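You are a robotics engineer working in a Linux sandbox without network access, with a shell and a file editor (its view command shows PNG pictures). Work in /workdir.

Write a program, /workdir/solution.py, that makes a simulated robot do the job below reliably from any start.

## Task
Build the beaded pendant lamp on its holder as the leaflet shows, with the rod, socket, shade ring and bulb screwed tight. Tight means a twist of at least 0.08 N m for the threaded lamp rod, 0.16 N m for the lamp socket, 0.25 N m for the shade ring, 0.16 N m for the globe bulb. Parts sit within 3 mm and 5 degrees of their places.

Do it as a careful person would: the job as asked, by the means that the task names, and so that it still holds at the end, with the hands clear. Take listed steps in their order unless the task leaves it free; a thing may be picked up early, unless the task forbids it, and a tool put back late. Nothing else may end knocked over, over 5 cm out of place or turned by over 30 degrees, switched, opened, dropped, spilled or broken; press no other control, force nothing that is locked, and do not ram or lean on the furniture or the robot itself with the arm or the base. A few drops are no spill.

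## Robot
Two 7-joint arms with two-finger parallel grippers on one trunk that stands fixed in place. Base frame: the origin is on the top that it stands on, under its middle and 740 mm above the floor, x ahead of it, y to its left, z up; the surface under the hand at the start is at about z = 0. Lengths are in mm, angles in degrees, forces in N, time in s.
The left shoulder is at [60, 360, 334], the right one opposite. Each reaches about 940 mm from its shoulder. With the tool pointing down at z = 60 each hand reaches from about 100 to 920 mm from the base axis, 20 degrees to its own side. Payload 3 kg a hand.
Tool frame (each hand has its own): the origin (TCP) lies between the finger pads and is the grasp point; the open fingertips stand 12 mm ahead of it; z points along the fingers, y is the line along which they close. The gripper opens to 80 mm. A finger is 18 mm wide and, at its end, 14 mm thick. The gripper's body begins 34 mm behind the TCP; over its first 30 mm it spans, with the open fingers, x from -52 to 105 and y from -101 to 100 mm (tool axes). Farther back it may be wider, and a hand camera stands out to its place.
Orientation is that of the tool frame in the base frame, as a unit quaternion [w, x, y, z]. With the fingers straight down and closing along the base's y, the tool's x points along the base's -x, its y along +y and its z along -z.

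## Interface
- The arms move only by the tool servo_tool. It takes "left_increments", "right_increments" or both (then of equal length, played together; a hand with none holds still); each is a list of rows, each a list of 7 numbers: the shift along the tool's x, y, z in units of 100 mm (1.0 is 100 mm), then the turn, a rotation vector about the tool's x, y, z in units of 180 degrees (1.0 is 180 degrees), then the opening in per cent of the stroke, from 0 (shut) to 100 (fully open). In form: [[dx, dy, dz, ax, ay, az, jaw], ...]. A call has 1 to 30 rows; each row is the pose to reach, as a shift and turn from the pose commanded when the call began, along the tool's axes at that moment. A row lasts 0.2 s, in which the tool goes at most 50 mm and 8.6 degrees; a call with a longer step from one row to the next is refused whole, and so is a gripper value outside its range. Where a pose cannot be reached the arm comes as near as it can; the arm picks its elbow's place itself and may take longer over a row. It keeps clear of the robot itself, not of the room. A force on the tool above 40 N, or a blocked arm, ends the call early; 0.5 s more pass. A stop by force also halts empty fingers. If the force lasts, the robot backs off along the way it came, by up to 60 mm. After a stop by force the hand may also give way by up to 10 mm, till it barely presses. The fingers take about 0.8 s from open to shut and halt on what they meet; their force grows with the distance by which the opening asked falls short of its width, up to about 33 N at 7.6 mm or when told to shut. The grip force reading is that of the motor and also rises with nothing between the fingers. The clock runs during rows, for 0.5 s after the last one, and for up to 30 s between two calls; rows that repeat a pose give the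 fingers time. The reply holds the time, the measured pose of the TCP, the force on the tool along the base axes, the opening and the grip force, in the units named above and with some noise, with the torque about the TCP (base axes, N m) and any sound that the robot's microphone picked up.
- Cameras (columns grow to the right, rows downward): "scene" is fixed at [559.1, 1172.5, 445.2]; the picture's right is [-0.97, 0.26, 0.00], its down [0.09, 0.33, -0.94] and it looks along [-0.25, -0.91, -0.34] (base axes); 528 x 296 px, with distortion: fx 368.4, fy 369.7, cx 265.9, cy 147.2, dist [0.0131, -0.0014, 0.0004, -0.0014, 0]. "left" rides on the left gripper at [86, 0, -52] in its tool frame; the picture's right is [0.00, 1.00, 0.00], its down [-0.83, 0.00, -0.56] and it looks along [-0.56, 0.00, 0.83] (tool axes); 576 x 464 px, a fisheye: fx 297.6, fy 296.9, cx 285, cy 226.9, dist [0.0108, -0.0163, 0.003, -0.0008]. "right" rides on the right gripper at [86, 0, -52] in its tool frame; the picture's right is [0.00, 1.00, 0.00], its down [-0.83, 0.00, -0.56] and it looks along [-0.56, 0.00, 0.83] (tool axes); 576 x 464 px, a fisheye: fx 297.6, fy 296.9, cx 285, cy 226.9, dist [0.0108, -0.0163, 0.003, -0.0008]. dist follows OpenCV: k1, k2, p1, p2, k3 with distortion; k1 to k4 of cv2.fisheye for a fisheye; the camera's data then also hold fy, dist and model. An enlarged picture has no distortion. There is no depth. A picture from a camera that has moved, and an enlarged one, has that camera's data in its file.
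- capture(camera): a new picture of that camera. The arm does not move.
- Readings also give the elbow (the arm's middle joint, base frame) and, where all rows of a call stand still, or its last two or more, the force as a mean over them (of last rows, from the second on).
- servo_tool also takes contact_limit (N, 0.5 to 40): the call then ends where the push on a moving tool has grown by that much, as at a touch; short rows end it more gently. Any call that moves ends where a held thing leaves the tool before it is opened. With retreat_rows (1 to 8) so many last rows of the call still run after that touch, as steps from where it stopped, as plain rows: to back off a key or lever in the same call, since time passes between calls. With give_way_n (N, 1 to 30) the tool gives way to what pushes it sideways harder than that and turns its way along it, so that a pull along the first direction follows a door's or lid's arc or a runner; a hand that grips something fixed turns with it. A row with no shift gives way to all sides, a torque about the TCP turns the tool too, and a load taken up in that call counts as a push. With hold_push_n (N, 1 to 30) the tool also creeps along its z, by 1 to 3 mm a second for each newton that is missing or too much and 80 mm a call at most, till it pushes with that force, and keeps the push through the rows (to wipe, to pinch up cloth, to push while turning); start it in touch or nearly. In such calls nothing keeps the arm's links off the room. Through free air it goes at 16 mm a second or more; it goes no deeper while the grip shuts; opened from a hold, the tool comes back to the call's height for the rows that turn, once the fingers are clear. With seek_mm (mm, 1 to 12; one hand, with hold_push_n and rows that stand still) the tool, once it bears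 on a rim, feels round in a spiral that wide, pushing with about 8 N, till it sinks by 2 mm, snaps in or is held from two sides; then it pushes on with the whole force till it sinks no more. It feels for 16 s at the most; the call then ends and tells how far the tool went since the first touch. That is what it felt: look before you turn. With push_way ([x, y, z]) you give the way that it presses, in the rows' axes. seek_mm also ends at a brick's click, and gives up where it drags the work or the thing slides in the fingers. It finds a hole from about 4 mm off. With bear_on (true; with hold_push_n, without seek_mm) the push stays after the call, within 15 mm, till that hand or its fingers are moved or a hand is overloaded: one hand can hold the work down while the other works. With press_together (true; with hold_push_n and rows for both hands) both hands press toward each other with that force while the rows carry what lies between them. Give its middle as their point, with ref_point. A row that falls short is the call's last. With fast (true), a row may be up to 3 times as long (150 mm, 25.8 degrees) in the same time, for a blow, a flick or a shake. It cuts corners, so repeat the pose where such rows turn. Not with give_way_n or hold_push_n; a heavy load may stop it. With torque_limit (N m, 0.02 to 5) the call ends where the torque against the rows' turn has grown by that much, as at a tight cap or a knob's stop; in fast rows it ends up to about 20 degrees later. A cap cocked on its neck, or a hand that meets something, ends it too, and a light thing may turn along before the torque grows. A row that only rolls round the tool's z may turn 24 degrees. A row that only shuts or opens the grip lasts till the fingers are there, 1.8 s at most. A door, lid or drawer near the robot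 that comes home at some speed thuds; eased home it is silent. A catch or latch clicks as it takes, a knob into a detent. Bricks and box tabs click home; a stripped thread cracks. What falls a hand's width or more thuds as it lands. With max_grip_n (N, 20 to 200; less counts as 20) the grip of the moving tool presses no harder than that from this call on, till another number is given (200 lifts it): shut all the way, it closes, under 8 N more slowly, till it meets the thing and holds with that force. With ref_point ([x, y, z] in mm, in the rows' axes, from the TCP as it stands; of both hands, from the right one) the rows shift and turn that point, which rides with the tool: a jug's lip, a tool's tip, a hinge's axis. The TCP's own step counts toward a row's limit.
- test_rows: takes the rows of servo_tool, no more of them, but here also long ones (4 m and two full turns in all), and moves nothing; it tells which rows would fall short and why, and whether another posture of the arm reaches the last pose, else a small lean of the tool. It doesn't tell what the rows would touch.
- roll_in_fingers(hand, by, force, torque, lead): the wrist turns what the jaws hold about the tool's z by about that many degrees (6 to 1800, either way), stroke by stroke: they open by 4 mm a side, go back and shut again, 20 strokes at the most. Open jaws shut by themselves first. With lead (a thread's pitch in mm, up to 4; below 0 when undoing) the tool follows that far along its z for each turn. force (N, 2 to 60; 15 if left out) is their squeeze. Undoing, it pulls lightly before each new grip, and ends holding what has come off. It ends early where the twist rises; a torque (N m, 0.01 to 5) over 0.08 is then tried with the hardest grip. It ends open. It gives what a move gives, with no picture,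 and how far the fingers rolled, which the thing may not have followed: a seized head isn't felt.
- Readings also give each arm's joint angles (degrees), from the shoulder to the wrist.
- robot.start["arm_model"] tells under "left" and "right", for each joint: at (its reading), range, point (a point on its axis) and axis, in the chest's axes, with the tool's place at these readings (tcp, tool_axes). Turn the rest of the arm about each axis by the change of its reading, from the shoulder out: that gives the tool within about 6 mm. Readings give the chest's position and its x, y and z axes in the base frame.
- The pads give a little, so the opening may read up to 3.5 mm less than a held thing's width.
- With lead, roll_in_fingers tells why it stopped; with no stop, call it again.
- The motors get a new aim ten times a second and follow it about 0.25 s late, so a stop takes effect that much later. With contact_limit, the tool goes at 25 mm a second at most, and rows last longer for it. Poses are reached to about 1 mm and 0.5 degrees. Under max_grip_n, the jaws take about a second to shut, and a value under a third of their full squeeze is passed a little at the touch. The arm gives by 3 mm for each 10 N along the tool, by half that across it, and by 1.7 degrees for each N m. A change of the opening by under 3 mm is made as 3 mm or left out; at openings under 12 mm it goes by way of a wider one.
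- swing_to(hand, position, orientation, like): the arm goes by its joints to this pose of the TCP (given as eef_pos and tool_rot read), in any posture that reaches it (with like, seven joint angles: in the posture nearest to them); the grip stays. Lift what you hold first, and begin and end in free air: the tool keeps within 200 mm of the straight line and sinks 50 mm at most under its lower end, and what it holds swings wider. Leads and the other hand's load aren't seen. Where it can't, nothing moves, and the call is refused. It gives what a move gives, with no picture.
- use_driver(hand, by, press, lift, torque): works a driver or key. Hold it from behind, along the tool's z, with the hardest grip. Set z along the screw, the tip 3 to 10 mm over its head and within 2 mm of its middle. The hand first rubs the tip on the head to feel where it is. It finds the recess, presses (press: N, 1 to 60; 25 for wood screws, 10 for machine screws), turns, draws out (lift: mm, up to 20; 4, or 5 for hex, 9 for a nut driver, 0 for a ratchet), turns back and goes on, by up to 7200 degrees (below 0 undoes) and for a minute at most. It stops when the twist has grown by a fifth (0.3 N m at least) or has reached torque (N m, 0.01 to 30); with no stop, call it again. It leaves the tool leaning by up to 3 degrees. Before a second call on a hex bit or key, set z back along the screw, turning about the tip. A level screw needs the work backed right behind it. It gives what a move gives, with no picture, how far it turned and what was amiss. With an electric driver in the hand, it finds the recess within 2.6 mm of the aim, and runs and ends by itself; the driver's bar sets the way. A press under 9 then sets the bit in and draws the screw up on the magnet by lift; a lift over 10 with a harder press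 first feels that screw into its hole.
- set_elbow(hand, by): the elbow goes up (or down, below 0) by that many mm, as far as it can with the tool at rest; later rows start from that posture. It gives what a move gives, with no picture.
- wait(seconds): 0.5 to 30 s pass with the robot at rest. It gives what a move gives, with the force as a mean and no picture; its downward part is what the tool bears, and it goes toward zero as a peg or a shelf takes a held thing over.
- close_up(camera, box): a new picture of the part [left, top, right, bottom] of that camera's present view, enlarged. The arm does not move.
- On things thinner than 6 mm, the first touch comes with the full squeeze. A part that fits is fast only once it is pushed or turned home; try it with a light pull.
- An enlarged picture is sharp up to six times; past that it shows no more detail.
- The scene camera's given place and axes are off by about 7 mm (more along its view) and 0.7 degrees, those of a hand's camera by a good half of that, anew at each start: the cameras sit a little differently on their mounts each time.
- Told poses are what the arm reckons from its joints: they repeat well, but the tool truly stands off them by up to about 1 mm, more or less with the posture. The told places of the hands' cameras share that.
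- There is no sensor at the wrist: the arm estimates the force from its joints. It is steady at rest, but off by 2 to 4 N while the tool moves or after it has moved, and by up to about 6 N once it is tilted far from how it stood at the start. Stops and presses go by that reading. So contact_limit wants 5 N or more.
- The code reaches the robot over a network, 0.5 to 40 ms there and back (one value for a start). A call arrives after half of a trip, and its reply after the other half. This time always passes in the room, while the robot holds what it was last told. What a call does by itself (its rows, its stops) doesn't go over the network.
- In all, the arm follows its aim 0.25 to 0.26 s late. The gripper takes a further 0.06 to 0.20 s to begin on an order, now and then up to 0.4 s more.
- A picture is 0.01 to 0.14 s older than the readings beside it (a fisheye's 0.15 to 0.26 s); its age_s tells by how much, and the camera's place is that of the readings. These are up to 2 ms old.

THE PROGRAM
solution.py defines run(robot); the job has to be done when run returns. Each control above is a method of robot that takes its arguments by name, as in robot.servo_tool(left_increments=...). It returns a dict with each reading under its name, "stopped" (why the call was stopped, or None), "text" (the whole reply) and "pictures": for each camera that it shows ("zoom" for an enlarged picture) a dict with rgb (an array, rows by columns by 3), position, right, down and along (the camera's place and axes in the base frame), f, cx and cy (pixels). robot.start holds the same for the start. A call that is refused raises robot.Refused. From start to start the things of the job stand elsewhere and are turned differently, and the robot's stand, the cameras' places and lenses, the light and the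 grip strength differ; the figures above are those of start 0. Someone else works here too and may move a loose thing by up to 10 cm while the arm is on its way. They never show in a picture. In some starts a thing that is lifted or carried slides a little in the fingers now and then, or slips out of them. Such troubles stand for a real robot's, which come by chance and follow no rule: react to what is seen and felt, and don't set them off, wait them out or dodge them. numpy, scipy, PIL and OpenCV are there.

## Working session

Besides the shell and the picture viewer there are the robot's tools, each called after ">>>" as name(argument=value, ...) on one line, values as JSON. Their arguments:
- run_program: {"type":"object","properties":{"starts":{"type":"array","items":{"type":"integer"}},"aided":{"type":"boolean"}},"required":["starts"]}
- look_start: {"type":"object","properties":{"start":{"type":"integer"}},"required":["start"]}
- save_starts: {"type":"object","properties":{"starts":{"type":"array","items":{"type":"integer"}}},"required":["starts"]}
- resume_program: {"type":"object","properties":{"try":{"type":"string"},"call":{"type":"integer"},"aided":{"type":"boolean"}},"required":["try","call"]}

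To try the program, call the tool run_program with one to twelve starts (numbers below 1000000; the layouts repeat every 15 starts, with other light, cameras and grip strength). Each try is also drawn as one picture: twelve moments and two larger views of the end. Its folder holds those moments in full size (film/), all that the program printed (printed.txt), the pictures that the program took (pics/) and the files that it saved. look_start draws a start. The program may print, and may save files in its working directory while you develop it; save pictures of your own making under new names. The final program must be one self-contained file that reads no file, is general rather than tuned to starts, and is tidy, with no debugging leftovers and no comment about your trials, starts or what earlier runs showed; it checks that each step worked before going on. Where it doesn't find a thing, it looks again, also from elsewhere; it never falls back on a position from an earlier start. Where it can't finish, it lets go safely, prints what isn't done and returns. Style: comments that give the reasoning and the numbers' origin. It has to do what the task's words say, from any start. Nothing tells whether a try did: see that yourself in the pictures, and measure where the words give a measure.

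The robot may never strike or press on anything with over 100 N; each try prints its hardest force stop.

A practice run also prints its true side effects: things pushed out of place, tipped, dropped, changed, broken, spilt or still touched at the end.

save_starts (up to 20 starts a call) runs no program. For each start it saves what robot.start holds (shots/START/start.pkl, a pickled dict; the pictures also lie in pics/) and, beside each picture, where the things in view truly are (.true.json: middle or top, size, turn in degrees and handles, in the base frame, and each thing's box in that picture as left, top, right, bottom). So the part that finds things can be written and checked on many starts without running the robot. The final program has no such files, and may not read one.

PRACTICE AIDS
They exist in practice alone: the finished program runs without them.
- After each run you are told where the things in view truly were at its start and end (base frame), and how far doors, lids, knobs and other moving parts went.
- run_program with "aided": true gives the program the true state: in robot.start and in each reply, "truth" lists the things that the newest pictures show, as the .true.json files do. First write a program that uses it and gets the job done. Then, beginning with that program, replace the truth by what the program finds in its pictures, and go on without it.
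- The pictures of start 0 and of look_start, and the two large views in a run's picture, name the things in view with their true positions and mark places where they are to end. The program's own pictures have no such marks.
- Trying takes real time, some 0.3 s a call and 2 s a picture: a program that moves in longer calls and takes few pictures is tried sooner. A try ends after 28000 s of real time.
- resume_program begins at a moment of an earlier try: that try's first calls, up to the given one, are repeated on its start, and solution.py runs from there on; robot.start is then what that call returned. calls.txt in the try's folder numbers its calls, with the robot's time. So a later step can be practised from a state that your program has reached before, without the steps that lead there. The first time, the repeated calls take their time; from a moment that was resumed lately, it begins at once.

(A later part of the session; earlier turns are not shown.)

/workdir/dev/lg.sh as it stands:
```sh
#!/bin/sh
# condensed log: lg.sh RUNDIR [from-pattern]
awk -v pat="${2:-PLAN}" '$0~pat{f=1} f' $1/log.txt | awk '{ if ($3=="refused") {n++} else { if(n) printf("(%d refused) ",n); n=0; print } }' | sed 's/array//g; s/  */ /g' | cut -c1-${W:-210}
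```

>>> run_program(starts=[15,18], aided=true)

```text
start 15: the program ran to its end; ended at 2232 s after 1569 calls; force stops 0; side effects: pd shade is still touched; picture: runs/034_start15/film.png
truly, at the start (base frame, mm): pendant canopy middle [624.0, 490.0, 20.0], turned -132.0 degrees; brass collar middle [211.0, 384.0, 6.0], turned -171.0 degrees; large ribbed bead middle [474.0, 384.0, 21.0], turned -141.0 degrees; brass collar middle [374.0, 446.0, 6.0], turned -138.0 degrees; medium ribbed bead middle [546.0, 576.0, 18.0], turned -115.0 degrees; brass collar middle [368.0, 314.0, 6.0], turned -148.0 degrees; small ribbed bead middle [346.0, 549.0, 14.0], turned -106.0 degrees; socket cup middle [89.0, 144.0, 7.0], turned -164.0 degrees; drum shade middle [185.0, 1.0, 20.0], turned -142.0 degrees; threaded lamp rod middle [61.0, -81.0, 111.0], turned -135.0 degrees; globe bulb middle [20.0, -122.0, 44.0], turned -135.0 degrees; leaflet middle [471.0, 152.0, 133.0], turned -136.0 degrees
truly, at the end (base frame, mm): pendant canopy middle [202.0, 244.0, 38.0], turned 123.0 degrees; brass collar middle [202.0, 244.0, 64.0], turned 98.0 degrees; large ribbed bead middle [202.0, 243.0, 91.0], turned 96.0 degrees; brass collar middle [202.0, 243.0, 165.0], turned -177.0 degrees; medium ribbed bead middle [202.0, 245.0, 142.0], turned -118.0 degrees; brass collar middle [201.0, 244.0, 118.0], turned -116.0 degrees; small ribbed bead middle [201.0, 244.0, 185.0], turned -175.0 degrees; socket cup middle [202.0, 244.0, 206.0], turned 122.0 degrees; drum shade middle [202.0, 243.0, 240.0], turned -138.0 degrees; lamp socket middle [202.0, 243.0, 228.0], turned -12.0 degrees; shade ring middle [-110.0, -3.0, 7.0], turned -135.0 degrees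; globe bulb middle [20.0, -122.0, 44.0], turned -135.0 degrees
canopy: the jaws shut to 0.0 mm, which is not its width
shade ring: the jaws shut to 0.0 mm, which is not its width
shade ring: the left arm was stopped on its way (stopped (left hand): the arm was blocked (upper arm on something outside); the commanded pose is now the measured one)
shade ring: the left arm was stopped on its way (stopped (left hand): the arm was blocked (upper arm on something outside); the commanded pose is now the measured one)
shade ring: it is nowhere to be seen
shade ring: it is nowhere to be seen
shade ring: the left arm was stopped on its way (stopped (left hand): the arm was blocked (upper arm on something outside); the commanded pose is now the measured one)
shade ring: the left arm was stopped on its way (stopped (left hand): the arm was blocked (upper arm on something outside); the commanded pose is now the measured one)
shade ring: the left arm was stopped on its way (stopped (left hand): the arm was blocked (upper arm on something outside); the commanded pose is now the measured one)
Not done: shade ring, bulb
clock 2232 calls 1564 real 2330 cpu 370

start 18: the program ran to its end; ended at 251 s after 268 calls; force stops 0; side effects: none; picture: runs/034_start18/film.png
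truly, at the start (base frame, mm): pendant canopy middle [612.0, 450.0, 20.0], turned -130.0 degrees; brass collar middle [308.0, 220.0, 6.0], turned -110.0 degrees; large ribbed bead middle [409.0, 556.0, 21.0], turned -164.0 degrees; brass collar middle [260.0, 323.0, 6.0], turned -122.0 degrees; medium ribbed bead middle [524.0, 612.0, 18.0], turned -165.0 degrees; brass collar middle [299.0, 302.0, 6.0], turned -134.0 degrees; small ribbed bead middle [335.0, 484.0, 14.0], turned -173.0 degrees; socket cup middle [77.0, 116.0, 7.0], turned -144.0 degrees; drum shade middle [171.0, -19.0, 20.0], turned -137.0 degrees; threaded lamp rod middle [61.0, -81.0, 111.0], turned -135.0 degrees; globe bulb middle [20.0, -122.0, 44.0], turned -135.0 degrees; leaflet middle [450.0, 168.0, 133.0], turned -136.0 degrees
truly, at the end (base frame, mm): pendant canopy middle [612.0, 450.0, 20.0], turned -130.0 degrees; brass collar middle [308.0, 220.0, 6.0], turned -110.0 degrees; large ribbed bead middle [409.0, 556.0, 21.0], turned -164.0 degrees; brass collar middle [260.0, 323.0, 6.0], turned -122.0 degrees; medium ribbed bead middle [524.0, 612.0, 18.0], turned -165.0 degrees; brass collar middle [299.0, 302.0, 6.0], turned -134.0 degrees; small ribbed bead middle [335.0, 484.0, 14.0], turned -173.0 degrees; socket cup middle [77.0, 116.0, 7.0], turned -144.0 degrees; drum shade middle [171.0, -19.0, 20.0], turned -137.0 degrees; threaded lamp rod middle [61.0, -81.0, 111.0], turned -135.0 degrees; globe bulb middle [20.0, -122.0, 44.0], turned -135.0 degrees
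rod: the holder or the leaflet is not to be seen
rod: the holder or the leaflet is not to be seen
rod: the holder or the leaflet is not to be seen
rod: the holder or the leaflet is not to be seen
rod: the holder or the leaflet is not to be seen
Not done: rod, canopy, collar, large bead, collar, medium bead, collar, small bead, socket cup, socket, shade, shade ring, bulb
clock 250 calls 268 real 216 cpu 26
```

```bash
cd /workdir && dev/lg.sh runs/034_start18 . | head -40; dev/lg.sh runs/034_start15 . | head -150
```

```text
[6 10s] come_to left (10, ([390.6, 265.6, 421.1]), ([-16., -29., 28., 128., 5., 97., -12.])) 
[6 10s] look_from [455. 280. 0.] ('left', ([390.8, 265.2, 420.9]))
[11 14s] come_to right (12, ([ 390.6, -265.6, 421.1]), ([ 14., -25., 4., 128., -3., 97., -1.])) 
[11 14s] look_from [ 455. -280. 0.] ('right', ([ 390.4, -265.5, 421.3]))
[16 18s] come_to right (11, ([210.6, -95.6, 421.1]), ([ 49., -33., 4., 135., 10., 98., 33.])) 
[16 18s] look_from [ 275. -110. 0.] ('right', ([211. , -95.5, 421.3]))
[22 24s] come_to left (11, ([210.6, 115.6, 421.1]), ([ 15., -42., 28., 136., 19., 104., 16.])) 
[22 24s] look_from [275. 130. 0.] ('left', ([210.5, 115.8, 421. ]))
[24 25s] best_place 0.46 (([600., 480., 0.]), np.int64(168))
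[28 30s] come_to left (11, ([510.6, 14.4, 421.1]), ([14., 7., 18., 97., 17., 87., 48.])) 
[28 30s] look_from [575. 0. 0.] ('left', ([510.5, 14.4, 420.6]))
[30 31s] best_place 0.45 (([595., 475., 0.]), np.int64(170))
[33 36s] come_to left (9, ([580.6, 464.4, 421.1]), ([-31., 9., 18., 92., 4., 99., 6.])) 
[33 36s] look_from [645. 450. 0.] ('left', ([580.4, 464.4, 421.4]))
[35 37s] best_place 0.46 (([620., 475., 0.]), np.int64(154))
[40 42s] come_to right (11, ([ 580.6, -435.6, 421.1]), ([ 14., 5., -18., 97., -11., 95., -22.])) 
[40 42s] look_from [ 645. -450. 0.] ('right', ([ 580.9, -435.2, 421.1]))
[42 43s] best_place 0.45 (([375., 740., 0.]), np.int64(134))
[45 46s] come_to left (15, ([160.6, 614.4, 421.1]), ([-31., -43., -21., 139., -19., 103., -27.])) 
[45 46s] look_from [225. 600. 0.] ('left', ([160.3, 614.7, 420.7]))
[47 47s] best_place 0.49 (([205., 240., 0.]), np.int64(36))
[50 52s] come_to right (15, ([ 160.6, -614.4, 421.1]), ([-27., -44., -24., 139., -21., 104., -25.])) 
[50 52s] look_from [ 225. -600. 0.] ('right', ([ 160.7, -615. , 421.2]))
[52 53s] best_place 0.49 (([200., 240., 0.]), np.int64(42))
[52 53s] PRINT rod: the holder or the leaflet is not to be seen
[60 61s] come_to left (11, ([392.4, 272.7, 421.6]), ([-26., -31., 33., 128., 11., 99., -9.])) 
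[60 61s] look_from [455. 280. 0.] ('left', ([392.5, 273. , 421.1]))
[65 66s] come_to right (12, ([ 392.4, -272.7, 421.6]), ([-25., -31., 33., 128., 11., 99., -9.])) 
[65 66s] look_from [ 455. -280. 0.] ('right', ([ 392.9, -272.6, 421.8]))
[70 70s] come_to right (11, ([210.6, -95.6, 421.1]), ([ 13., -40., 31., 134., 21., 103., 17.])) 
[70 70s] look_from [ 275. -110. 0.] ('right', ([210.7, -96. , 421.1]))
[76 76s] come_to left (11, ([210.6, 115.6, 421.1]), ([ 10., -44., 31., 136., 21., 105., 13.])) 
[76 76s] look_from [275. 130. 0.] ('left', ([210.9, 115.6, 421.2]))
[78 77s] best_place 0.47 (([ 895., -800., 0.]), np.int64(176))
[81 81s] come_to left (11, ([510.6, 14.4, 421.1]), ([10., 7., 22., 97., 16., 86., 49.])) 
[81 81s] look_from [575. 0. 0.] ('left', ([510.8, 14.6, 420.7]))
[83 82s] best_place 0.54 (([200., 240., 0.]), np.int64(44))
[88 88s] come_to left (9, ([580.6, 464.4, 421.1]), ([-30., 9., 18., 92., 4., 99., 6.])) 
[88 88s] look_from [645. 450. 0.] ('left', ([581.6, 464.7, 421.1]))
[90 89s] best_place 0.54 (([200., 240., 0.]), np.int64(44))
[6 15s] come_to left (10, ([390.6, 265.6, 421.1]), ([-16., -29., 29., 128., 5., 97., -12.])) 
[6 15s] look_from [455. 280. 0.] ('left', ([390.5, 265.1, 421. ]))
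[11 19s] come_to right (12, ([ 390.6, -265.6, 421.1]), ([ 14., -25., 4., 128., -4., 97., -1.])) 
[11 19s] look_from [ 455. -280. 0.] ('right', ([ 390.8, -265.6, 421.3]))
[16 23s] come_to right (11, ([210.6, -95.6, 421.1]), ([ 50., -33., 4., 135., 10., 98., 34.])) 
[16 23s] look_from [ 275. -110. 0.] ('right', ([210.5, -95.6, 421.3]))
[22 29s] come_to left (11, ([210.6, 115.6, 421.1]), ([ 14., -42., 28., 136., 20., 104., 15.])) 
[22 29s] look_from [275. 130. 0.] ('left', ([210.6, 115.9, 420.8]))
[24 30s] best_place 0.91 (([200., 250., 0.]), np.int64(48))
[24 30s] best_place 0.67 (([395., 220., 0.]), np.int64(314))
[24 30s] come_to left None 
[27 35s] come_to left (54, ([242.6, 207.8, 250. ]), ([-17., -94., 57., 171., 58., 99., 10.])) 
[40 46s] calibrate 5 0.88 [202.8 242.6 0. ] 45.0 [-3.9 -0.6 -7. ] [-0.21, -0.05, 0.16]
[40 46s] come_to right None 
[45 55s] come_to right (19, ([237.7, 203.3, 250. ]), ([ 73., 12., -1., 115., 0., 53., -18.])) 
[59 67s] calibrate 5 0.85 [202.3 243.7 0. ] 45.1 [0.1 0.1 6.9] [0.08, -0.14, -0.63]
[59 67s] best_place 0.70 (([400., 225., 0.]), np.int64(314))
[63 76s] come_to right (13, ([328.7, 359.2, 327.3]), ([ 74., 27., -3., 91., -18., 35., -125.])) 
[63 76s] look_from [315. 410. 0.] ('right', ([328.6, 359.2, 326.9]))
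[66 76s] blob [615. 490.] 55 pic 66 ('canopy', ([624.5, 489.4, 0.1]), 0) 0.79
[67 76s] blob [480. 385.] 27 pic 67 ('large bead', ([475.5, 383.9, -0.3]), 0) 0.68
[68 76s] blob [550. 580.] 22 pic 68 ('medium bead', ([547.1, 576.1, -0.3]), 0) 0.73
[69 76s] blob [ 90. 150.] 20 pic 69 ('socket cup', ([ 88.2, 142.1, 0.2]), 0) 0.64
[70 76s] blob [345. 555.] 18 pic 70 ('small bead', ([346.4, 548.3, -0.2]), 0) 0.74
[71 76s] blob [210. 385.] 14 pic 71 ('collar', ([211. , 383.5, -0.1]), 0) 0.83
[72 76s] blob [370. 315.] 14 pic 72 ('collar', ([369.1, 312.5, 0. ]), 0) 0.9
[73 76s] blob [375. 445.] 14 pic 73 ('collar', ([374.4, 445.2, -0. ]), 0) 0.93
[74 76s] blob [160. 65.] 10 pic 74 None 0.14
[79 88s] come_to left (12, ([232.1, -72.2, 323.8]), ([ 66., 9., 4., 107., -4., 100., -22.])) 
[79 88s] look_from [175. -30. 0.] ('left', ([231.9, -72.2, 323.8]))
[82 89s] blob [135. -15.] 35 pic 82 None 0.16
[83 89s] blob [ 40. -100.] 32 pic 83 None 0.24
[84 89s] blob [180. -45.] 30 pic 84 None 0.24
[85 89s] blob [ -5. -125.] 22 pic 85 ('bulb', ([ 21.6, -123.5, 5.7]), 0) 0.67
[86 89s] blob [225. -30.] 22 pic 86 None 0.22
[87 89s] blob [ 65. -55.] 14 pic 87 None 0.24
[88 89s] blob [ 85. -80.] 14 pic 88 None 0.25
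[89 89s] blob [-85. 120.] 11 pic 89 ('socket', ([-67. , 123.5, -0.5]), 0) 0.81
[90 89s] blob [ 40. -235.] 10 pic 90 None 0.15
[91 89s] sight look_in_block rod pic 91 0.65 [ 62.2 -82.4 13.9] d [ 0.8 0.3 -0.2] tilt 0.1 ('threaded lamp rod', [61.0, -81.0, 111.0], 0)
(2 refused) [99 107s] come_to left (14, ([-163.1, 183.9, 317.5]), ([128., -18., 18., 139., -4., 100., -5.])) 
[99 107s] look_from [-70. 205. 0.] ('left', ([-163.4, 183.4, 317.5]))
[102 108s] blob [ -30. -120.] 11 pic 102 None 0.2
[103 108s] blob [-100. 130.] 10 pic 103 ('socket', ([-69.1, 123.4, -0.3]), 0) 0.82
[104 108s] blob [-80. 10.] 10 pic 104 None 0.23
[108 115s] come_to left (16, ([ -2.6, 586.4, 316.5]), ([126., 41., 129., 146., -9., 103., 32.])) 
[108 115s] look_from [ 45. 500. 0.] ('left', ([ -2.5, 586.4, 316.4]))
[118 134s] come_to right (13, ([104.6, 118.6, 324. ]), ([ 58., 8., 20., 109., 15., 94., 11.])) 
[118 134s] look_from [ 35. 110. 0.] ('right', ([104.7, 119. , 324.3]))
[121 134s] blob [190. -5.] 75 pic 121 ('shade', ([185.6, 0.2, -0.8]), 0) 0.85
[122 134s] blob [-130. 155.] 29 pic 122 None 0.06
[123 134s] blob [-120. 105.] 18 pic 123 None 0.08
[124 134s] blob [-95. 85.] 15 pic 124 None 0.15
[125 134s] blob [-70. 85.] 15 pic 125 None 0.14
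[126 134s] blob [ -25. -110.] 14 pic 126 None 0.24
[127 134s] blob [-175. 210.] 11 pic 127 None 0.06
[128 134s] blob [-165. 190.] 11 pic 128 None 0.04
[129 134s] blob [-130. 340.] 10 pic 129 None 0.13
[130 134s] blob [ -5. -95.] 10 pic 130 None 0.19
[134 144s] come_to left (14, ([756.9, 435.6, 320.3]), ([-56., 45., 58., 83., 3., 68., 76.])) 
[134 144s] look_from [805. 365. 0.] ('left', ([757.4, 435.6, 320.3]))
[139 149s] come_to left (9, ([411.9, 837.2, 330.3]), ([-93., 30., 46., 85., -6., 95., 48.])) 
[139 149s] look_from [385. 845. 0.] ('left', ([412. , 837.2, 330.3]))
[145 156s] come_to right (11, ([598.4, -70.5, 308.9]), ([ 12., 28., 16., 82., 6., 93., -17.])) 
[145 156s] look_from [565. 45. 0.] ('right', ([598.3, -70.6, 308.9]))
[148 157s] blob [ 350. -170.] 10 pic 148 None 0.2
[149 157s] blob [ 365. -180.] 10 pic 149 None 0.19
[152 161s] come_to right (10, ([258.9, 186.1, 330.1]), ([51., 22., 18., 88., 6., 94., 40.])) 
[152 161s] look_from [280. 165. 0.] ('right', ([258.9, 186. , 330. ]))
[155 162s] blob [-85. 200.] 54 pic 155 None 0.13
[156 162s] blob [ 0. 190.] 49 pic 156 None 0.08
[157 162s] blob [ 50. 245.] 21 pic 157 None 0.22
[158 162s] blob [ 45. 130.] 16 pic 158 None 0.12
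[159 162s] blob [-155. 240.] 15 pic 159 None 0.03
[160 162s] blob [-115. 275.] 11 pic 160 None 0.12
[164 173s] come_to left (10, ([711.4, 402.9, 290.9]), ([-50., 45., 49., 80., 13., 85., 37.])) 
[164 173s] look_from [755. 250. 0.] ('left', ([711.2, 403.2, 290.7]))
[167 174s] blob [575. 540.] 10 pic 167 None 0.16
[170 179s] come_to left (9, ([492.2, 731.4, 308.7]), ([-53., 22., 17., 90., -11., 95., 39.])) 
[170 179s] look_from [405. 815. 0.] ('left', ([491.9, 731.8, 308.9]))
[178 188s] come_to left (16, ([101. , 554.4, 316.5]), ([-54., -34., -14., 152., -12., 105., -4.])) 
[178 188s] look_from [ 50. 470. 0.] ('left', ([101. , 554.6, 315.9]))
(2 refused) [192 214s] come_to right (16, ([-245.8, -100.7, 263. ]), ([ 41., -19., 98., 124., 6., 91., 47.])) 
[192 214s] look_from [-55. -35. 0.] ('right', ([-246. , -101.1, 263. ]))
[195 215s] blob [-90. 10.] 10 pic 195 None 0.44
[196 215s] blob [ -30. -120.] 10 pic 196 None 0.19
[197 215s] blob [ -15. -105.] 10 pic 197 None 0.23
[201 224s] come_to left (16, ([ 231.2, -292.9, 317.6]), ([40., 37., 35., 79., 21., 82., 62.])) 
[201 224s] look_from [ 140. -320. 0.] ('left', ([ 230.8, -292.9, 317.6]))
[204 225s] blob [135. -65.] 10 pic 204 None 0.11
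[205 225s] blob [270. 20.] 10 pic 205 None 0.24
[208 229s] come_to right (13, ([-219.7, 196.2, 261. ]), ([ -5., -50., 115., 92., 6., 78., -6.])) 
[208 229s] look_from [-85. 350. 0.] ('right', ([-219.7, 195.9, 260.7]))
[211 230s] blob [-170. 215.] 14 pic 211 None 0.05
[212 230s] blob [-155. 195.] 11 pic 212 None 0.03
[213 230s] blob [-140. 175.] 11 pic 213 None 0.05
[214 230s] blob [-190. 240.] 10 pic 214 None 0.03
[215 230s] blob [-110. 135.] 10 pic 215 None 0.24
[226 254s] come_to right (15, ([238.4, 224.6, 300.1]), ([14., 41., 64., 94., 1., 79., 30.])) 
[226 254s] look_from [135. 320. 0.] ('right', ([238.2, 224.2, 300.2]))
[229 255s] blob [ 75. 200.] 35 pic 229 None 0.1
[230 255s] blob [ 75. 255.] 18 pic 230 None 0.2
[231 255s] blob [-105. 160.] 16 pic 231 None 0.12
[232 255s] blob [ 50. 125.] 14 pic 232 None 0.09
[233 255s] blob [120. 170.] 14 pic 233 None 0.23
[234 255s] blob [-75. 160.] 11 pic 234 None 0.39
[235 255s] blob [ 45. 150.] 11 pic 235 None 0.29
[236 255s] blob [-125. 180.] 10 pic 236 None 0.11
[237 255s] blob [100. 10.] 10 pic 237 None 0.2
[238 255s] blob [110. 35.] 10 pic 238 None 0.18
[241 263s] come_to left (9, ([235.2, 871.6, 306.9]), ([ 49., -33., -113., 98., -12., 92., -5.])) 
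[241 263s] look_from [355. 835. 0.] ('left', ([235.2, 871.6, 306.8]))
[250 276s] come_to left (12, ([671.4, 392.9, 290.9]), ([ 113., -50., -111., 94., 1., 78., 45.])) 
[250 276s] look_from [715. 240. 0.] ('left', ([671.1, 392.6, 290.9]))
[258 284s] come_to right (14, ([ 294.3, -238.9, 228.4]), ([-22., 13., 45., 134., 2., 108., -9.])) 
[258 284s] look_from [ 55. -260. 0.] ('right', ([ 293.6, -239.2, 228.3]))
[267 298s] come_to right (15, ([-266.9, -95.9, 249.1]), ([ 31., -39., 109., 113., 7., 101., 14.])) 
[267 298s] look_from [-60. -25. 0.] ('right', ([-266.9, -96. , 249. ]))
[270 299s] blob [ -30. -120.] 11 pic 270 None 0.23
[271 299s] blob [ -15. -105.] 11 pic 271 None 0.29
[272 299s] blob [-90. 10.] 10 pic 272 None 0.44
[277 308s] come_to left (22, ([ 15.9, 559.2, 317.3]), ([-52., -49., -50., 150., -12., 106., 43.])) 
[277 308s] look_from [ 35. 465. 0.] ('left', ([ 16.3, 559.1, 316.9]))
[282 314s] come_to left (11, ([-181.6, 477.3, 281.6]), ([-59., -48., -80., 135., -26., 120., 40.])) 
[282 314s] look_from [-80. 335. 0.] ('left', ([-181.5, 477.6, 281.2]))
[296 336s] come_to right (14, ([213.4, 199.6, 300.1]), ([ 17., 27., 55., 103., 14., 76., 22.])) 
[296 336s] look_from [110. 295. 0.] ('right', ([213.3, 199.5, 301. ]))
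[299 337s] blob [ 0. 175.] 63 pic 299 None 0.06
[300 337s] blob [-40. 85.] 25 pic 300 None 0.1
[301 337s] blob [-105. 165.] 16 pic 301 None 0.11
[302 337s] blob [-80. 80.] 14 pic 302 None 0.09
[303 337s] blob [ 50. 255.] 11 pic 303 None 0.26
[304 337s] blob [ 95. 180.] 11 pic 304 None 0.45
[305 337s] blob [-110. 85.] 10 pic 305 None 0.14
[306 337s] blob [ 70. 235.] 10 pic 306 None 0.15
[307 337s] blob [100. -10.] 10 pic 307 None 0.17
[308 337s] blob [100. 10.] 10 pic 308 None 0.17
[309 337s] blob [115. 40.] 10 pic 309 None 0.2
[314 352s] come_to left (16, ([ 195.6, -257.8, 320.4]), ([74., 21., -9., 95., 42., 80., 47.])) 
[314 352s] look_from [ 125. -305. 0.] ('left', ([ 195.6, -257.4, 320.4]))
[316 353s] PLAN rod [ 62.2 -82.4 13.9] right (0, True)
[323 367s] come_to right (49, ([ 62.3, -82.8, 194.9]), ([-28., 91., 106., 169., -74., 94., 6.])) 
[325 368s] sight close_in rod pic 325 0.63 [ 61.8 -80.5 14.1] d [-0.4 1.9 0.2] tilt 0.2 ('threaded lamp rod', [61.0, -81.0, 111.0], 0)
[334 381s] come_to right (18, ([202.6, 243. , 210.8]), ([ 16., 47., 72., 107., -51., 65., -3.])) 
[337 382s] sight see_lamp bush pic 337 0.63 [202.2 243.9 0.2] d [-0.4 0.8 0.2] tilt 0.0 ('threaded lamp rod', [202.0, 244.0, 156.0], 0)
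[340 384s] sight see_hold rod pic 340 0.69 [203.9 244.2 58.5] d [ 1.4 1.1 -1.2] tilt 0.7 ('threaded lamp rod', [202.0, 244.0, 156.0], 0)
[343 385s] sight see_hold nut pic 343 0.90 [203.3 244.2 58.8] d [-0.7 0.1 1. ] tilt 0.8 ('threaded lamp rod', [202.0, 244.0, 156.0], 0)
[343 385s] hold [ 0.1 -0.7 182.2] [-0.015, -0.004, -1.0] w 9.8
[347 389s] let go at [202.1 243.8 29.4]
[351 393s] sight check_seat rod pic 351 0.63 [203.1 245.1 26.7] d [ 0.9 1.2 -1.3] tilt 0.1 ('threaded lamp rod', [202.0, 244.0, 125.0], 0)
```

View /workdir/runs/034_start15/film.png

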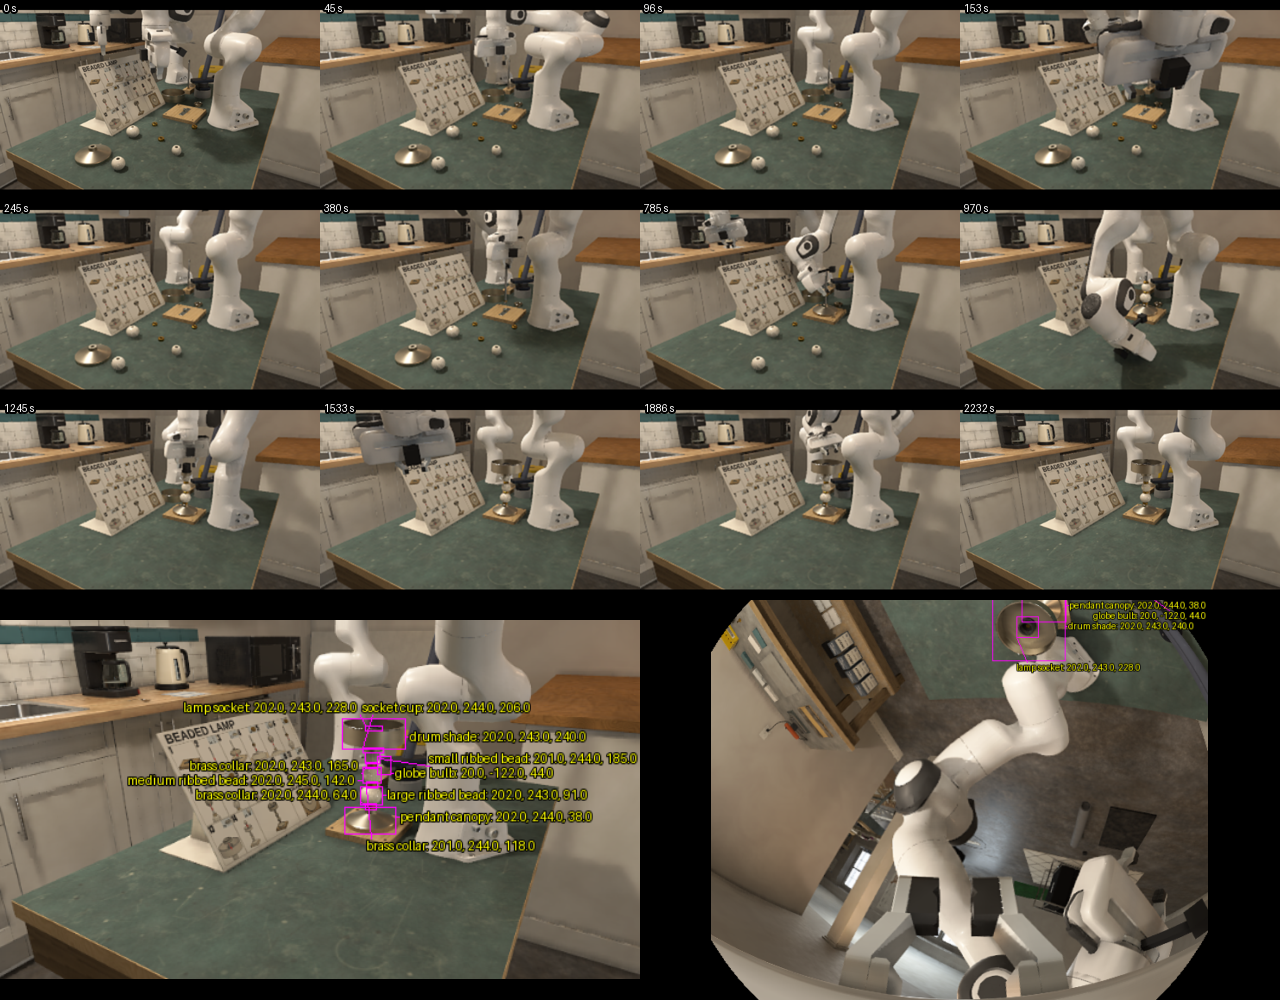

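```bash
cd /workdir && dev/lg.sh runs/034_start15 "PLAN rod" | grep -v "blob.*None" | sed -n '10,175p' | cut -c1-190
```

```text
[351 393s] sight check_seat rod pic 351 0.63 [203.1 245.1 26.7] d [ 0.9 1.2 -1.3] tilt 0.1 ('threaded lamp rod', [202.0, 244.0, 125.0], 0)
[356 400s] come_to right (18, ([202.2, 243.9, 209. ]), ([ 18., 45., 69., 107., -48., 64., -34.])) 
[358 401s] sight close_in rod pic 358 0.59 [202.1 244.2 27.6] d [-0.1 0.3 -0.4] tilt 0.1 ('threaded lamp rod', [202.0, 244.0, 125.0], 0)
[361 474s] roll_in_fingers right [201.9, 243.9, 206.2] w 17.8 F [-0.1, 0.1, 0.4] 1230.0 8
[362 554s] roll_in_fingers right [201.5, 244.0, 204.8] w 17.5 F [-1.4, 0.6, 0.9] the twist at the wrist rose to the torque asked for 915.0 9
[366 556s] sight check_seat rod pic 366 0.63 [202.1 244.7 20.2] d [-0.1 0.8 -1.8] tilt 0.1 ('threaded lamp rod', [202.0, 244.0, 119.0], 0)
[366 556s] PLAN canopy [624.5 489.4 0.1] left (40, True)
[372 569s] come_to left (20, ([624.5, 489.5, 41.6]), ([ 8., 57., -25., 79., 11., 87., -19.])) 
[375 570s] sight close_in canopy pic 375 0.81 [625.3 489.4 -0.7] d [ 0.8 -0.1 -0.8] tilt 0.1 ('pendant canopy', [624.0, 490.0, 20.0], 0)
[378 576s] PRINT canopy: the jaws shut to 0.0 mm, which is not its width
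[386 584s] come_to left (7, ([622.3, 512.7, 330.2]), ([ 3., 25., -22., 84., 4., 98., -22.])) 
[386 584s] look_from [630. 485. 0.] ('left', ([622.1, 513.3, 330.8]))
[389 586s] blob [660. 550.] 40 pic 389 ('canopy', ([636.9, 554.6, -0.4]), 0) 0.85
[392 589s] come_to left (6, ([565.6, 547.2, 320.4]), ([ -2., 27., -20., 84., -0., 109., -29.])) 
[392 589s] look_from [495. 500. 0.] ('left', ([565.3, 547.4, 320.6]))
[399 596s] come_to left (10, ([806.1, 444.5, 331.1]), ([ 12., 31., -19., 83., -12., 54., -120.])) 
[399 596s] look_from [800. 430. 0.] ('left', ([805.8, 444.1, 331. ]))
[404 602s] come_to left (10, ([503.7, 620. , 316.5]), ([ -5., 22., -22., 93., -11., 106., -27.])) 
[404 602s] look_from [405. 620. 0.] ('left', ([503.3, 620.1, 316.4]))
[417 619s] come_to left (12, ([ 221.9, -187.2, 330.3]), ([ 53., 23., 26., 88., -11., 97., -13.])) 
[417 619s] look_from [ 195. -195. 0.] ('left', ([ 222. , -187.3, 330.5]))
[423 626s] come_to left (15, ([251. , 608.3, 316.5]), ([-18., -13., -26., 134., -14., 102., -10.])) 
[423 626s] look_from [165. 560. 0.] ('left', ([251. , 608.4, 316.5]))
[434 644s] come_to right (19, ([ 28.1, 157.8, 327.8]), ([ 34., 16., 58., 106., 7., 86., 26.])) 
[434 644s] look_from [-20. 170. 0.] ('right', ([ 27.6, 158.3, 327.1]))
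[441 651s] come_to left (9, ([326. , 798.2, 331.1]), ([ 60., -22., -107., 105., -25., 93., -8.])) 
[441 651s] look_from [340. 805. 0.] ('left', ([325.7, 798.4, 331.2]))
[446 657s] come_to right (10, ([616. , -23.5, 314.5]), ([ 23., 29., 10., 79., -4., 87., -37.])) 
[446 657s] look_from [600. 80. 0.] ('right', ([616.1, -23.4, 314.8]))
[454 665s] come_to left (15, ([777.9, 487.2, 323.8]), ([ 124., -51., -120., 73., -7., 72., 79.])) 
[454 665s] look_from [835. 445. 0.] ('left', ([778. , 487. , 323.2]))
[457 666s] blob [605. 670.] 11 pic 457 ('shade ring', ([609.8, 678.5, 25.3]), 82) 0.51
[457 666s] PLAN canopy [636.9 554.6 -0.4] left (-30, True)
[462 685s] come_to left (19, ([636.9, 554.6, 41.1]), ([ 116., -63., -130., 91., -26., 68., -123.])) 
[464 686s] sight close_in canopy pic 464 0.69 [635.6 553.8 0.9] d [-1.3 -0.8 1.3] tilt 0.0 ('pendant canopy', [635.0, 554.0, 20.0], 0)
[473 698s] come_to left (46, ([202.8, 242.9, 190. ]), ([ 90., -56., -60., 169., -36., 86., -146.])) 
[476 699s] sight see_lamp tip pic 476 0.18 [208.6 243.1 21.9] d [ 6. 0. -0.1] tilt 0.0 ('threaded lamp rod', [202.0, 244.0, 119.0], 0)
[479 700s] sight see_hold canopy pic 479 0.67 [203.2 242.2 241.6] d [ 0.9 -1. 0.3] tilt 0.2 ('pendant canopy', [203.0, 243.0, 261.0], 0)
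[479 700s] hold [21.6 0.2 35.8] [-0.499, -0.004, -0.867] w 26.9
[481 707s] let go at [202.2 243.4 147.9]
[482 708s] servo_tool left [201.6, 244.1, 189.8] w 37.0 F [1.0, 0.5, -1.2] ['heard: thud'] 
[486 711s] sight check_seat canopy pic 486 0.63 [202. 242.5 18.3] d [-0.5 -0.6 0.3] tilt 0.2 ('pendant canopy', [202.0, 244.0, 38.0], 0)
[486 711s] PLAN collar [211. 383.5 -0.1] left (40, True)
[493 735s] come_to left (63, ([211. , 383.5, 16.4]), ([ 83., 85., -66., 164., 91., 113., -34.])) 
[496 736s] sight close_in collar pic 496 0.91 [212. 385.4 -0.6] d [ 1. 1.9 -0.6] tilt 0.0 ('brass collar', [211.0, 384.0, 6.0], 0)
(1 refused) [507 750s] come_to left (38, ([202.6, 243.1, 190. ]), ([ 66., -26., -29., 165., -10., 79., 10.])) 
[512 752s] sight see_lamp tip pic 512 0.82 [203.2 241.4 22.1] d [ 0.7 -1.7 0.1] tilt 0.0 ('threaded lamp rod', [202.0, 244.0, 119.0], 0)
[518 755s] sight see_hold collar pic 518 0.83 [203. 242.7 240.4] d [ 0.7 -1.3 -0.3] tilt 0.5 ('brass collar', [201.0, 245.0, 248.0], 0)
[518 755s] hold [-12.1 -0.6 12.3] [0.643, -0.007, -0.766] w 22.5
[522 762s] servo_tool left [202.0, 242.4, 193.6] w 22.5 F [1.0, 0.2, 0.5] stopped in row 21 (left hand): the force on the tool changed by as much as was asked; the commanded pose now l 
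[523 785s] servo_tool left [202.7, 244.1, 118.2] w 22.5 F [-0.9, -1.9, -1.5] stopped in row 1 (left hand): it sank and bears again, or is held from two sides; the commanded pose is now th 
[523 785s] let go at [203.3 242.9 101. ]
[528 790s] sight check_seat collar pic 528 0.81 [203.4 242.4 57.2] d [ 0.2 1. -0.8] tilt 0.5 ('brass collar', [202.0, 244.0, 64.0], 0)
[528 790s] PLAN large bead [475.5 383.9 -0.3] left (40, True)
[533 810s] come_to left (31, ([475.5, 383.9, 21.7]), ([ 99., -50., -126., 144., -10., 23., 72.])) 
[536 811s] sight close_in large bead pic 536 0.60 [475.3 385.4 -0.3] d [-0.3 1.5 0. ] tilt 0.0 ('large ribbed bead', [474.0, 384.0, 21.0], 0)
[545 823s] come_to left (34, ([202.8, 243. , 190. ]), ([ 65., -28., -33., 166., -8., 78., 15.])) 
[550 825s] sight see_lamp tip pic 550 0.86 [203.3 241.7 21.8] d [ 0. 0.3 -0.2] tilt 0.0 ('threaded lamp rod', [202.0, 244.0, 119.0], 0)
[554 827s] sight see_hold large bead pic 554 0.57 [203.8 241.5 239.6] d [ 1.2 -1.6 -1. ] tilt 0.7 ('large ribbed bead', [202.0, 244.0, 262.0], 0)
[554 827s] sight see_hold large bead pic 554 0.16 [204.1 231.5 244. ] d [-6.3 -7.1 1.8] tilt 24.6 ('large ribbed bead', [202.0, 244.0, 262.0], 0)
[554 827s] sight see_hold large bead pic 554 0.39 [214. 235.8 239.5] d [ 6.2 -4.3 -1.8] tilt 15.1 ('large ribbed bead', [202.0, 244.0, 262.0], 0)
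[554 827s] sight see_hold large bead pic 554 0.54 [205.8 240.6 239.3] d [-0.2 -0.5 -1.5] tilt 2.2 ('large ribbed bead', [202.0, 244.0, 262.0], 0)
[554 827s] sight see_hold large bead pic 554 0.57 [205.2 240.8 239.3] d [ 0.6 -1.2 -1.3] tilt 1.4 ('large ribbed bead', [202.0, 244.0, 262.0], 0)
[554 827s] sight see_hold large bead pic 554 0.58 [204.9 240.9 239.2] d [ 1.3 -1.6 -1.4] tilt 0.9 ('large ribbed bead', [202.0, 244.0, 262.0], 0)
[554 827s] sight see_hold large bead pic 554 0.61 [203.5 241.9 239.1] d [ 1.8 -1.7 -1.5] tilt 1.9 ('large ribbed bead', [202.0, 244.0, 262.0], 0)
[554 827s] sight see_hold large bead pic 554 0.57 [203.1 242.1 239. ] d [ 2.5 -2.2 -1.8] tilt 2.6 ('large ribbed bead', [202.0, 244.0, 262.0], 0)
[554 827s] sight see_hold large bead pic 554 0.56 [202.9 242.1 238.9] d [ 3.5 -2.8 -2.1] tilt 3.2 ('large ribbed bead', [202.0, 244.0, 262.0], 0)
[554 827s] sight see_hold large bead pic 554 0.49 [200.4 244.2 238.6] d [ 2.9 -1.9 -2.9] tilt 8.9 ('large ribbed bead', [202.0, 244.0, 262.0], 0)
[554 827s] sight see_hold large bead pic 554 0.29 [191.9 249.1 241.4] d [-3.1 1.6 -1.3] tilt 20.0 ('large ribbed bead', [202.0, 244.0, 262.0], 0)
[554 827s] hold [-15.5 -0.5 17.5] [0.614, -0.003, -0.789] w 50.1
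[556 834s] let go at [203.1 241.9 166.7]
[557 835s] servo_tool left [202.0, 243.1, 189.9] w 60.1 F [-0.8, 0.2, -1.7] ['heard: thud'] 
[561 838s] sight check_seat large bead pic 561 0.49 [204. 241.4 66.6] d [ 0.7 -0.4 -3.4] tilt 0.2 ('large ribbed bead', [202.0, 243.0, 91.0], 0)
[561 838s] PLAN collar [369.1 312.5 0. ] right (0, True)
[570 851s] come_to right (26, ([369.1, 312.5, 13.5]), ([ 45., 65., 30., 71., -35., 52., -0.])) 
[573 852s] sight close_in collar pic 573 0.86 [369.4 313.4 0.2] d [0.2 0.9 0.2] tilt 0.0 ('brass collar', [368.0, 314.0, 6.0], 0)
[583 865s] come_to right (23, ([202.5, 243.3, 190. ]), ([ 46., 26., 33., 110., -18., 49., -22.])) 
[588 867s] sight see_lamp tip pic 588 0.65 [202.5 244.4 21.6] d [ 0.3 0.5 -0.4] tilt 0.0 ('threaded lamp rod', [202.0, 244.0, 119.0], 0)
[594 870s] sight see_hold collar pic 594 0.81 [204.1 243.1 241.5] d [1.3 0.2 0.3] tilt 0.4 ('brass collar', [203.0, 243.0, 247.0], 0)
[594 870s] hold [ 0.5 -1.2 12.7] [-0.001, -0.003, -1.0] w 22.5
[597 876s] let go at [202.9 244.7 177. ]
[602 880s] sight check_seat collar pic 602 0.86 [202.2 244.4 111.9] d [-0.3 0. -0.1] tilt 0.1 ('threaded lamp rod', [202.0, 244.0, 119.0], 0)
[602 880s] PLAN medium bead [547.1 576.1 -0.3] left (40, True)
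[610 895s] come_to left (22, ([547.1, 576.1, 18.2]), ([ 22., 52., -39., 108., 3., 58., -49.])) 
[613 896s] sight close_in medium bead pic 613 0.64 [547.7 575.5 -0.8] d [ 0.6 -0.6 -0.5] tilt 0.0 ('medium ribbed bead', [546.0, 576.0, 18.0], 0)
[624 909s] come_to left (34, ([202.7, 243. , 190. ]), ([ 23., -25., 19., 166., 6., 78., -6.])) 
[629 911s] sight see_lamp tip pic 629 0.83 [203.6 241.7 21.7] d [ 0.3 0. -0.3] tilt 0.0 ('threaded lamp rod', [202.0, 244.0, 119.0], 0)
[633 913s] sight see_hold medium bead pic 633 0.56 [202.8 241.6 240.7] d [-0.1 -1.3 -0.1] tilt 0.9 ('medium ribbed bead', [201.0, 244.0, 260.0], 1)
[633 913s] sight see_hold medium bead pic 633 0.37 [213.2 235.5 241.7] d [ 4.5 -2.5 -0.7] tilt 20.0 ('medium ribbed bead', [201.0, 244.0, 260.0], 1)
[633 913s] sight see_hold medium bead pic 633 0.40 [209.5 236.1 239.8] d [ 2.7 -3.5 -1.7] tilt 13.5 ('medium ribbed bead', [201.0, 244.0, 260.0], 1)
[633 913s] sight see_hold medium bead pic 633 0.55 [203.7 240.4 240.7] d [-1.7 -0.4 -0.3] tilt 2.8 ('medium ribbed bead', [201.0, 244.0, 260.0], 1)
[633 913s] sight see_hold medium bead pic 633 0.57 [203.5 240.8 240.6] d [-0.9 -0.8 -0.3] tilt 2.0 ('medium ribbed bead', [201.0, 244.0, 260.0], 1)
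[633 913s] sight see_hold medium bead pic 633 0.55 [203. 241.2 240.7] d [-0.7 -1. -0.1] tilt 1.4 ('medium ribbed bead', [201.0, 244.0, 260.0], 1)
[633 913s] sight see_hold medium bead pic 633 0.50 [202.2 242.3 240.5] d [ 0. -1.2 -0.4] tilt 2.0 ('medium ribbed bead', [201.0, 244.0, 260.0], 1)
[633 913s] sight see_hold medium bead pic 633 0.54 [201.8 242.3 240.9] d [ 0.4 -1.9 -0.1] tilt 2.4 ('medium ribbed bead', [201.0, 244.0, 260.0], 1)
[633 913s] sight see_hold medium bead pic 633 0.49 [201.1 243.2 241.2] d [ 0.7 -1.8 0. ] tilt 4.1 ('medium ribbed bead', [201.0, 244.0, 260.0], 1)
[633 913s] sight see_hold medium bead pic 633 0.51 [201.2 244. 237.6] d [ 2.2 -2.2 -3.9] tilt 8.9 ('medium ribbed bead', [201.0, 244.0, 260.0], 1)
[633 913s] sight see_hold medium bead pic 633 0.36 [192.3 251.9 242.1] d [-4.8 4.1 -0.4] tilt 27.4 ('medium ribbed bead', [201.0, 244.0, 260.0], 1)
[633 913s] hold [-12.5 -1.3 14.1] [0.64, 0.025, -0.768] w 40.9
[635 919s] let go at [203.4 242.1 171.6]
[640 923s] sight check_seat medium bead pic 640 0.62 [203.2 242.6 121. ] d [-0.3 0.9 -3. ] tilt 0.1 ('medium ribbed bead', [201.0, 245.0, 142.0], 0)
[640 923s] PLAN collar [374.4 445.2 -0. ] left (40, True)
[644 931s] come_to left (24, ([374.4, 445.2, 16.4]), ([ 10., 28., -20., 140., 4., 54., -13.])) 
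[647 932s] sight close_in collar pic 647 0.91 [375.5 445.4 -0.7] d [ 1.1 0.1 -0.7] tilt 0.0 ('brass collar', [374.0, 446.0, 6.0], 0)
[656 943s] come_to left (30, ([202.7, 243. , 190. ]), ([ 10., -27., 33., 165., 11., 79., -12.])) 
[661 945s] sight see_lamp tip pic 661 0.76 [203.2 241.8 21.9] d [-0.3 0.1 -0.1] tilt 0.0 ('threaded lamp rod', [202.0, 244.0, 119.0], 0)
[665 947s] sight see_hold collar pic 665 0.81 [203.3 241.6 240.1] d [ 0.4 -1.4 -0.6] tilt 0.3 ('brass collar', [202.0, 244.0, 247.0], 0)
[665 947s] hold [-11.8 -0.7 12.9] [0.639, -0.003, -0.769] w 22.5
[667 952s] let go at [202.8 241.5 172.9]
[672 956s] sight check_seat collar pic 672 0.83 [203.6 241.4 157.8] d [ 0.3 -0.4 -1.2] tilt 0.2 ('brass collar', [202.0, 243.0, 165.0], 0)
[672 956s] PLAN small bead [346.4 548.3 -0.2] left (40, True)
[676 965s] come_to left (24, ([346.4, 548.3, 16.2]), ([ -4., 31., -26., 135., 14., 58., -14.])) 
[679 966s] sight close_in small bead pic 679 0.60 [347.3 549. -0.9] d [ 1. 0.7 -0.6] tilt 0.0 ('small ribbed bead', [346.0, 549.0, 14.0], 0)
[687 976s] come_to left (31, ([202.7, 243. , 190. ]), ([ 8., -28., 35., 165., 12., 80., -13.])) 
[692 978s] sight see_lamp tip pic 692 0.84 [203.3 241.5 22.1] d [ 0.1 -0.3 0.1] tilt 0.0 ('threaded lamp rod', [202.0, 244.0, 119.0], 0)
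[697 981s] sight see_hold small bead pic 697 0.68 [203.7 241.7 240.2] d [ 0.7 -1.3 -0.6] tilt 0.3 ('small ribbed bead', [202.0, 244.0, 256.0], 0)
[697 981s] hold [-12.2 -0.5 12.5] [0.643, -0.006, -0.766] w 31.8
[699 987s] let go at [203.6 241.5 173.1]
[704 991s] sight check_seat small bead pic 704 0.55 [202.8 242.1 169.1] d [-0.6 0.6 -1.9] tilt 0.2 ('small ribbed bead', [201.0, 244.0, 185.0], 0)
[704 991s] PLAN socket cup [ 88.2 142.1 0.2] right (0, True)
[713 1006s] come_to right (29, ([ 88.2, 142.1, 13.7]), ([ 49., 37., 32., 130., -48., 25., -124.])) 
[716 1007s] sight close_in socket cup pic 716 0.73 [ 89. 143.6 0.2] d [0.8 1.5 0. ] tilt 0.0 ('socket cup', [89.0, 144.0, 7.0], 0)
[728 1022s] come_to right (16, ([202.4, 243.1, 213.4]), ([ 39., 25., 41., 110., -21., 52., -80.])) 
[731 1023s] sight see_lamp tip pic 731 0.33 [203.3 244.6 21.8] d [ 0.9 0.2 -0.2] tilt 0.0 ('threaded lamp rod', [202.0, 244.0, 119.0], 0)
[735 1025s] sight see_hold socket cup pic 735 0.61 [203.6 243.1 241.6] d [ 1.2 -0.1 0.4] tilt 0.3 ('socket cup', [203.0, 243.0, 248.0], 0)
[735 1025s] hold [ 1.3 -0.1 12.5] [0.006, -0.01, -1.0] w 45.4
[739 1030s] let go at [202.6 244.3 201. ]
[744 1034s] sight check_seat socket cup pic 744 0.73 [202.4 244.2 199.2] d [-0.1 -0.2 0.2] tilt 0.3 ('socket cup', [202.0, 244.0, 206.0], 0)
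[744 1034s] PLAN socket [-69.1 123.4 -0.3] right (-15, True)
[753 1052s] come_to right (37, ([-69.1, 123.4, 39.7]), ([ 0., -77., 107., 122., 72., 70., 98.])) 
[756 1053s] sight close_in socket pic 756 0.88 [-67.6 125.2 0.3] d [1.5 1.8 0.6] tilt 0.1 ('lamp socket', [-69.0, 126.0, 24.0], 0)
[773 1082s] come_to right (20, ([202.6, 243. , 248.8]), ([-44., -26., 116., 118., 44., 44., -53.])) 
[776 1083s] sight see_lamp tip pic 776 0.53 [202.6 244.7 21.6] d [ 0.1 0.3 -0.4] tilt 0.0 ('threaded lamp rod', [202.0, 244.0, 119.0], 0)
[782 1087s] sight see_hold socket pic 782 0.77 [204.5 241.2 241.3] d [ 1.6 -1.3 -0. ] tilt 0.1 ('lamp socket', [203.0, 241.0, 265.0], 0)
[782 1087s] hold [11.7 -1.5 37.5] [-0.258, 0.001, -0.966] w 35.8
[785 1090s] servo_tool right [201.4, 245.8, 252.4] w 35.8 F [0.9, -0.3, 0.6] stopped in row 6 (right hand): the force on the tool changed by as much as was asked; the commanded pose now l 
[786 1094s] servo_tool right [201.2, 244.9, 247.5] w 35.8 F [1.6, 2.2, 1.9] stopped in row 1 (right hand): it sank and bears again, or is held from two sides; the commanded pose is now t 
[786 1094s] let go at [202.8 243.8 208.3]
[791 1098s] sight check_seat socket pic 791 0.77 [202.5 244. 208.2] d [-0.1 -0.7 0.2] tilt 0.2 ('lamp socket', [202.0, 244.0, 232.0], 0)
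[797 1106s] come_to right (20, ([202.6, 244.7, 248. ]), ([-49., -33., 118., 107., 33., 61., -84.])) 
[800 1107s] sight close_in socket pic 800 0.78 [202.4 243.9 208.1] d [-0.1 -0.9 0.1] tilt 0.0 ('lamp socket', [202.0, 244.0, 232.0], 0)
[805 1178s] roll_in_fingers right [201.5, 244.0, 245.3] w 57.0 F [0.8, -1.6, 2.0] 580.0 7
[806 1245s] roll_in_fingers right [201.3, 244.2, 245.7] w 56.8 F [1.1, -0.8, 0.3] 550.0 7
[807 1300s] roll_in_fingers right [201.1, 244.4, 243.9] w 56.4 F [1.3, 1.5, 1.7] the twist at the wrist rose to the torque asked for 310.0 6
[812 1302s] sight check_seat socket pic 812 0.78 [202.4 244. 204.3] d [-0.2 -0.7 0.3] tilt 0.3 ('lamp socket', [202.0, 244.0, 228.0], 0)
[812 1302s] PLAN shade [185.6 0.2 -0.8] right (0, True)
[821 1314s] come_to right (27, ([234.6, -47.7, 30.2]), ([-46., -35., 124., 153., 80., 29., -40.])) 
[823 1315s] sight close_in shade pic 823 0.73 [185.8 0. 0.2] d [ 0.2 -0.2 1. ] tilt 0.1 ('drum shade', [185.0, 1.0, 20.0], 0)
[835 1333s] come_to right (17, ([236.3, 183.5, 250.9]), ([-41., -27., 107., 118., 31., 58., 21.])) 
[840 1336s] sight see_lamp socket pic 840 0.70 [202.5 243.3 203.9] d [-0.1 -1.5 -0.1] tilt 0.0 ('lamp socket', [202.0, 244.0, 228.0], 0)
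[843 1338s] sight see_hold shade pic 843 0.57 [204.7 242.6 277.1] d [ 2.3 -0.3 -0.2] tilt 0.3 ('drum shade', [204.0, 243.0, 297.0], 0)
[843 1338s] sight see_hold shade pic 843 0.14 [206.9 248.1 276.9] d [-6.2 -1. -3.1] tilt 22.1 ('drum shade', [204.0, 243.0, 297.0], 0)
[843 1338s] sight see_hold shade pic 843 0.24 [206.2 246.3 275.7] d [-3.6 -0.8 -2.9] tilt 15.9 ('drum shade', [204.0, 243.0, 297.0], 0)
[843 1338s] sight see_hold shade pic 843 0.33 [206.5 243.4 276.3] d [-0.6 -2.1 -1.5] tilt 9.1 ('drum shade', [204.0, 243.0, 297.0], 0)
[843 1338s] sight see_hold shade pic 843 0.46 [205. 243.1 276.7] d [-0.2 -1.4 -0.8] tilt 3.3 ('drum shade', [204.0, 243.0, 297.0], 0)
[843 1338s] sight see_hold shade pic 843 0.53 [204.9 243.1 276.6] d [ 1.1 -0.6 -0.7] tilt 2.1 ('drum shade', [204.0, 243.0, 297.0], 0)
[843 1338s] sight see_hold shade pic 843 0.51 [204.4 242.6 278. ] d [3.4 0.5 0.7] tilt 1.4 ('drum shade', [204.0, 243.0, 297.0], 0)
[843 1338s] sight see_hold shade pic 843 0.34 [204.4 242.2 278.9] d [4.7 0.9 1.5] tilt 4.3 ('drum shade', [204.0, 243.0, 297.0], 0)
[843 1338s] sight see_hold shade pic 843 0.23 [203.5 242. 280.5] d [5.7 1.8 2.9] tilt 8.8 ('drum shade', [204.0, 243.0, 297.0], 0)
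[843 1338s] sight see_hold shade pic 843 0.14 [200. 240.1 283.7] d [4.9 1.5 5.4] tilt 15.0 ('drum shade', [204.0, 243.0, 297.0], 0)
[843 1338s] sight see_hold shade pic 843 0.13 [190.1 234.5 274.6] d [-1.5 -2.2 -5.2] tilt 24.8 ('drum shade', [204.0, 243.0, 297.0], 0)
[843 1338s] hold [-2.3 66.8 30.8] [0.003, 0.006, -1.0] w 2.1
[845 1343s] let go at [202.8 243. 220.7]
[850 1347s] sight check_seat shade pic 850 0.74 [202.8 243.4 219.5] d [0.3 0.1 0.5] tilt 0.2 ('drum shade', [202.0, 244.0, 239.0], 0)
[850 1347s] PLAN shade ring [609.8 678.5 25.3] left (-45, False)
[856 1365s] come_to left (23, ([614.3, 683.1, 26.2]), ([-42., 68., 16., 56., -7., 93., 16.])) 
```

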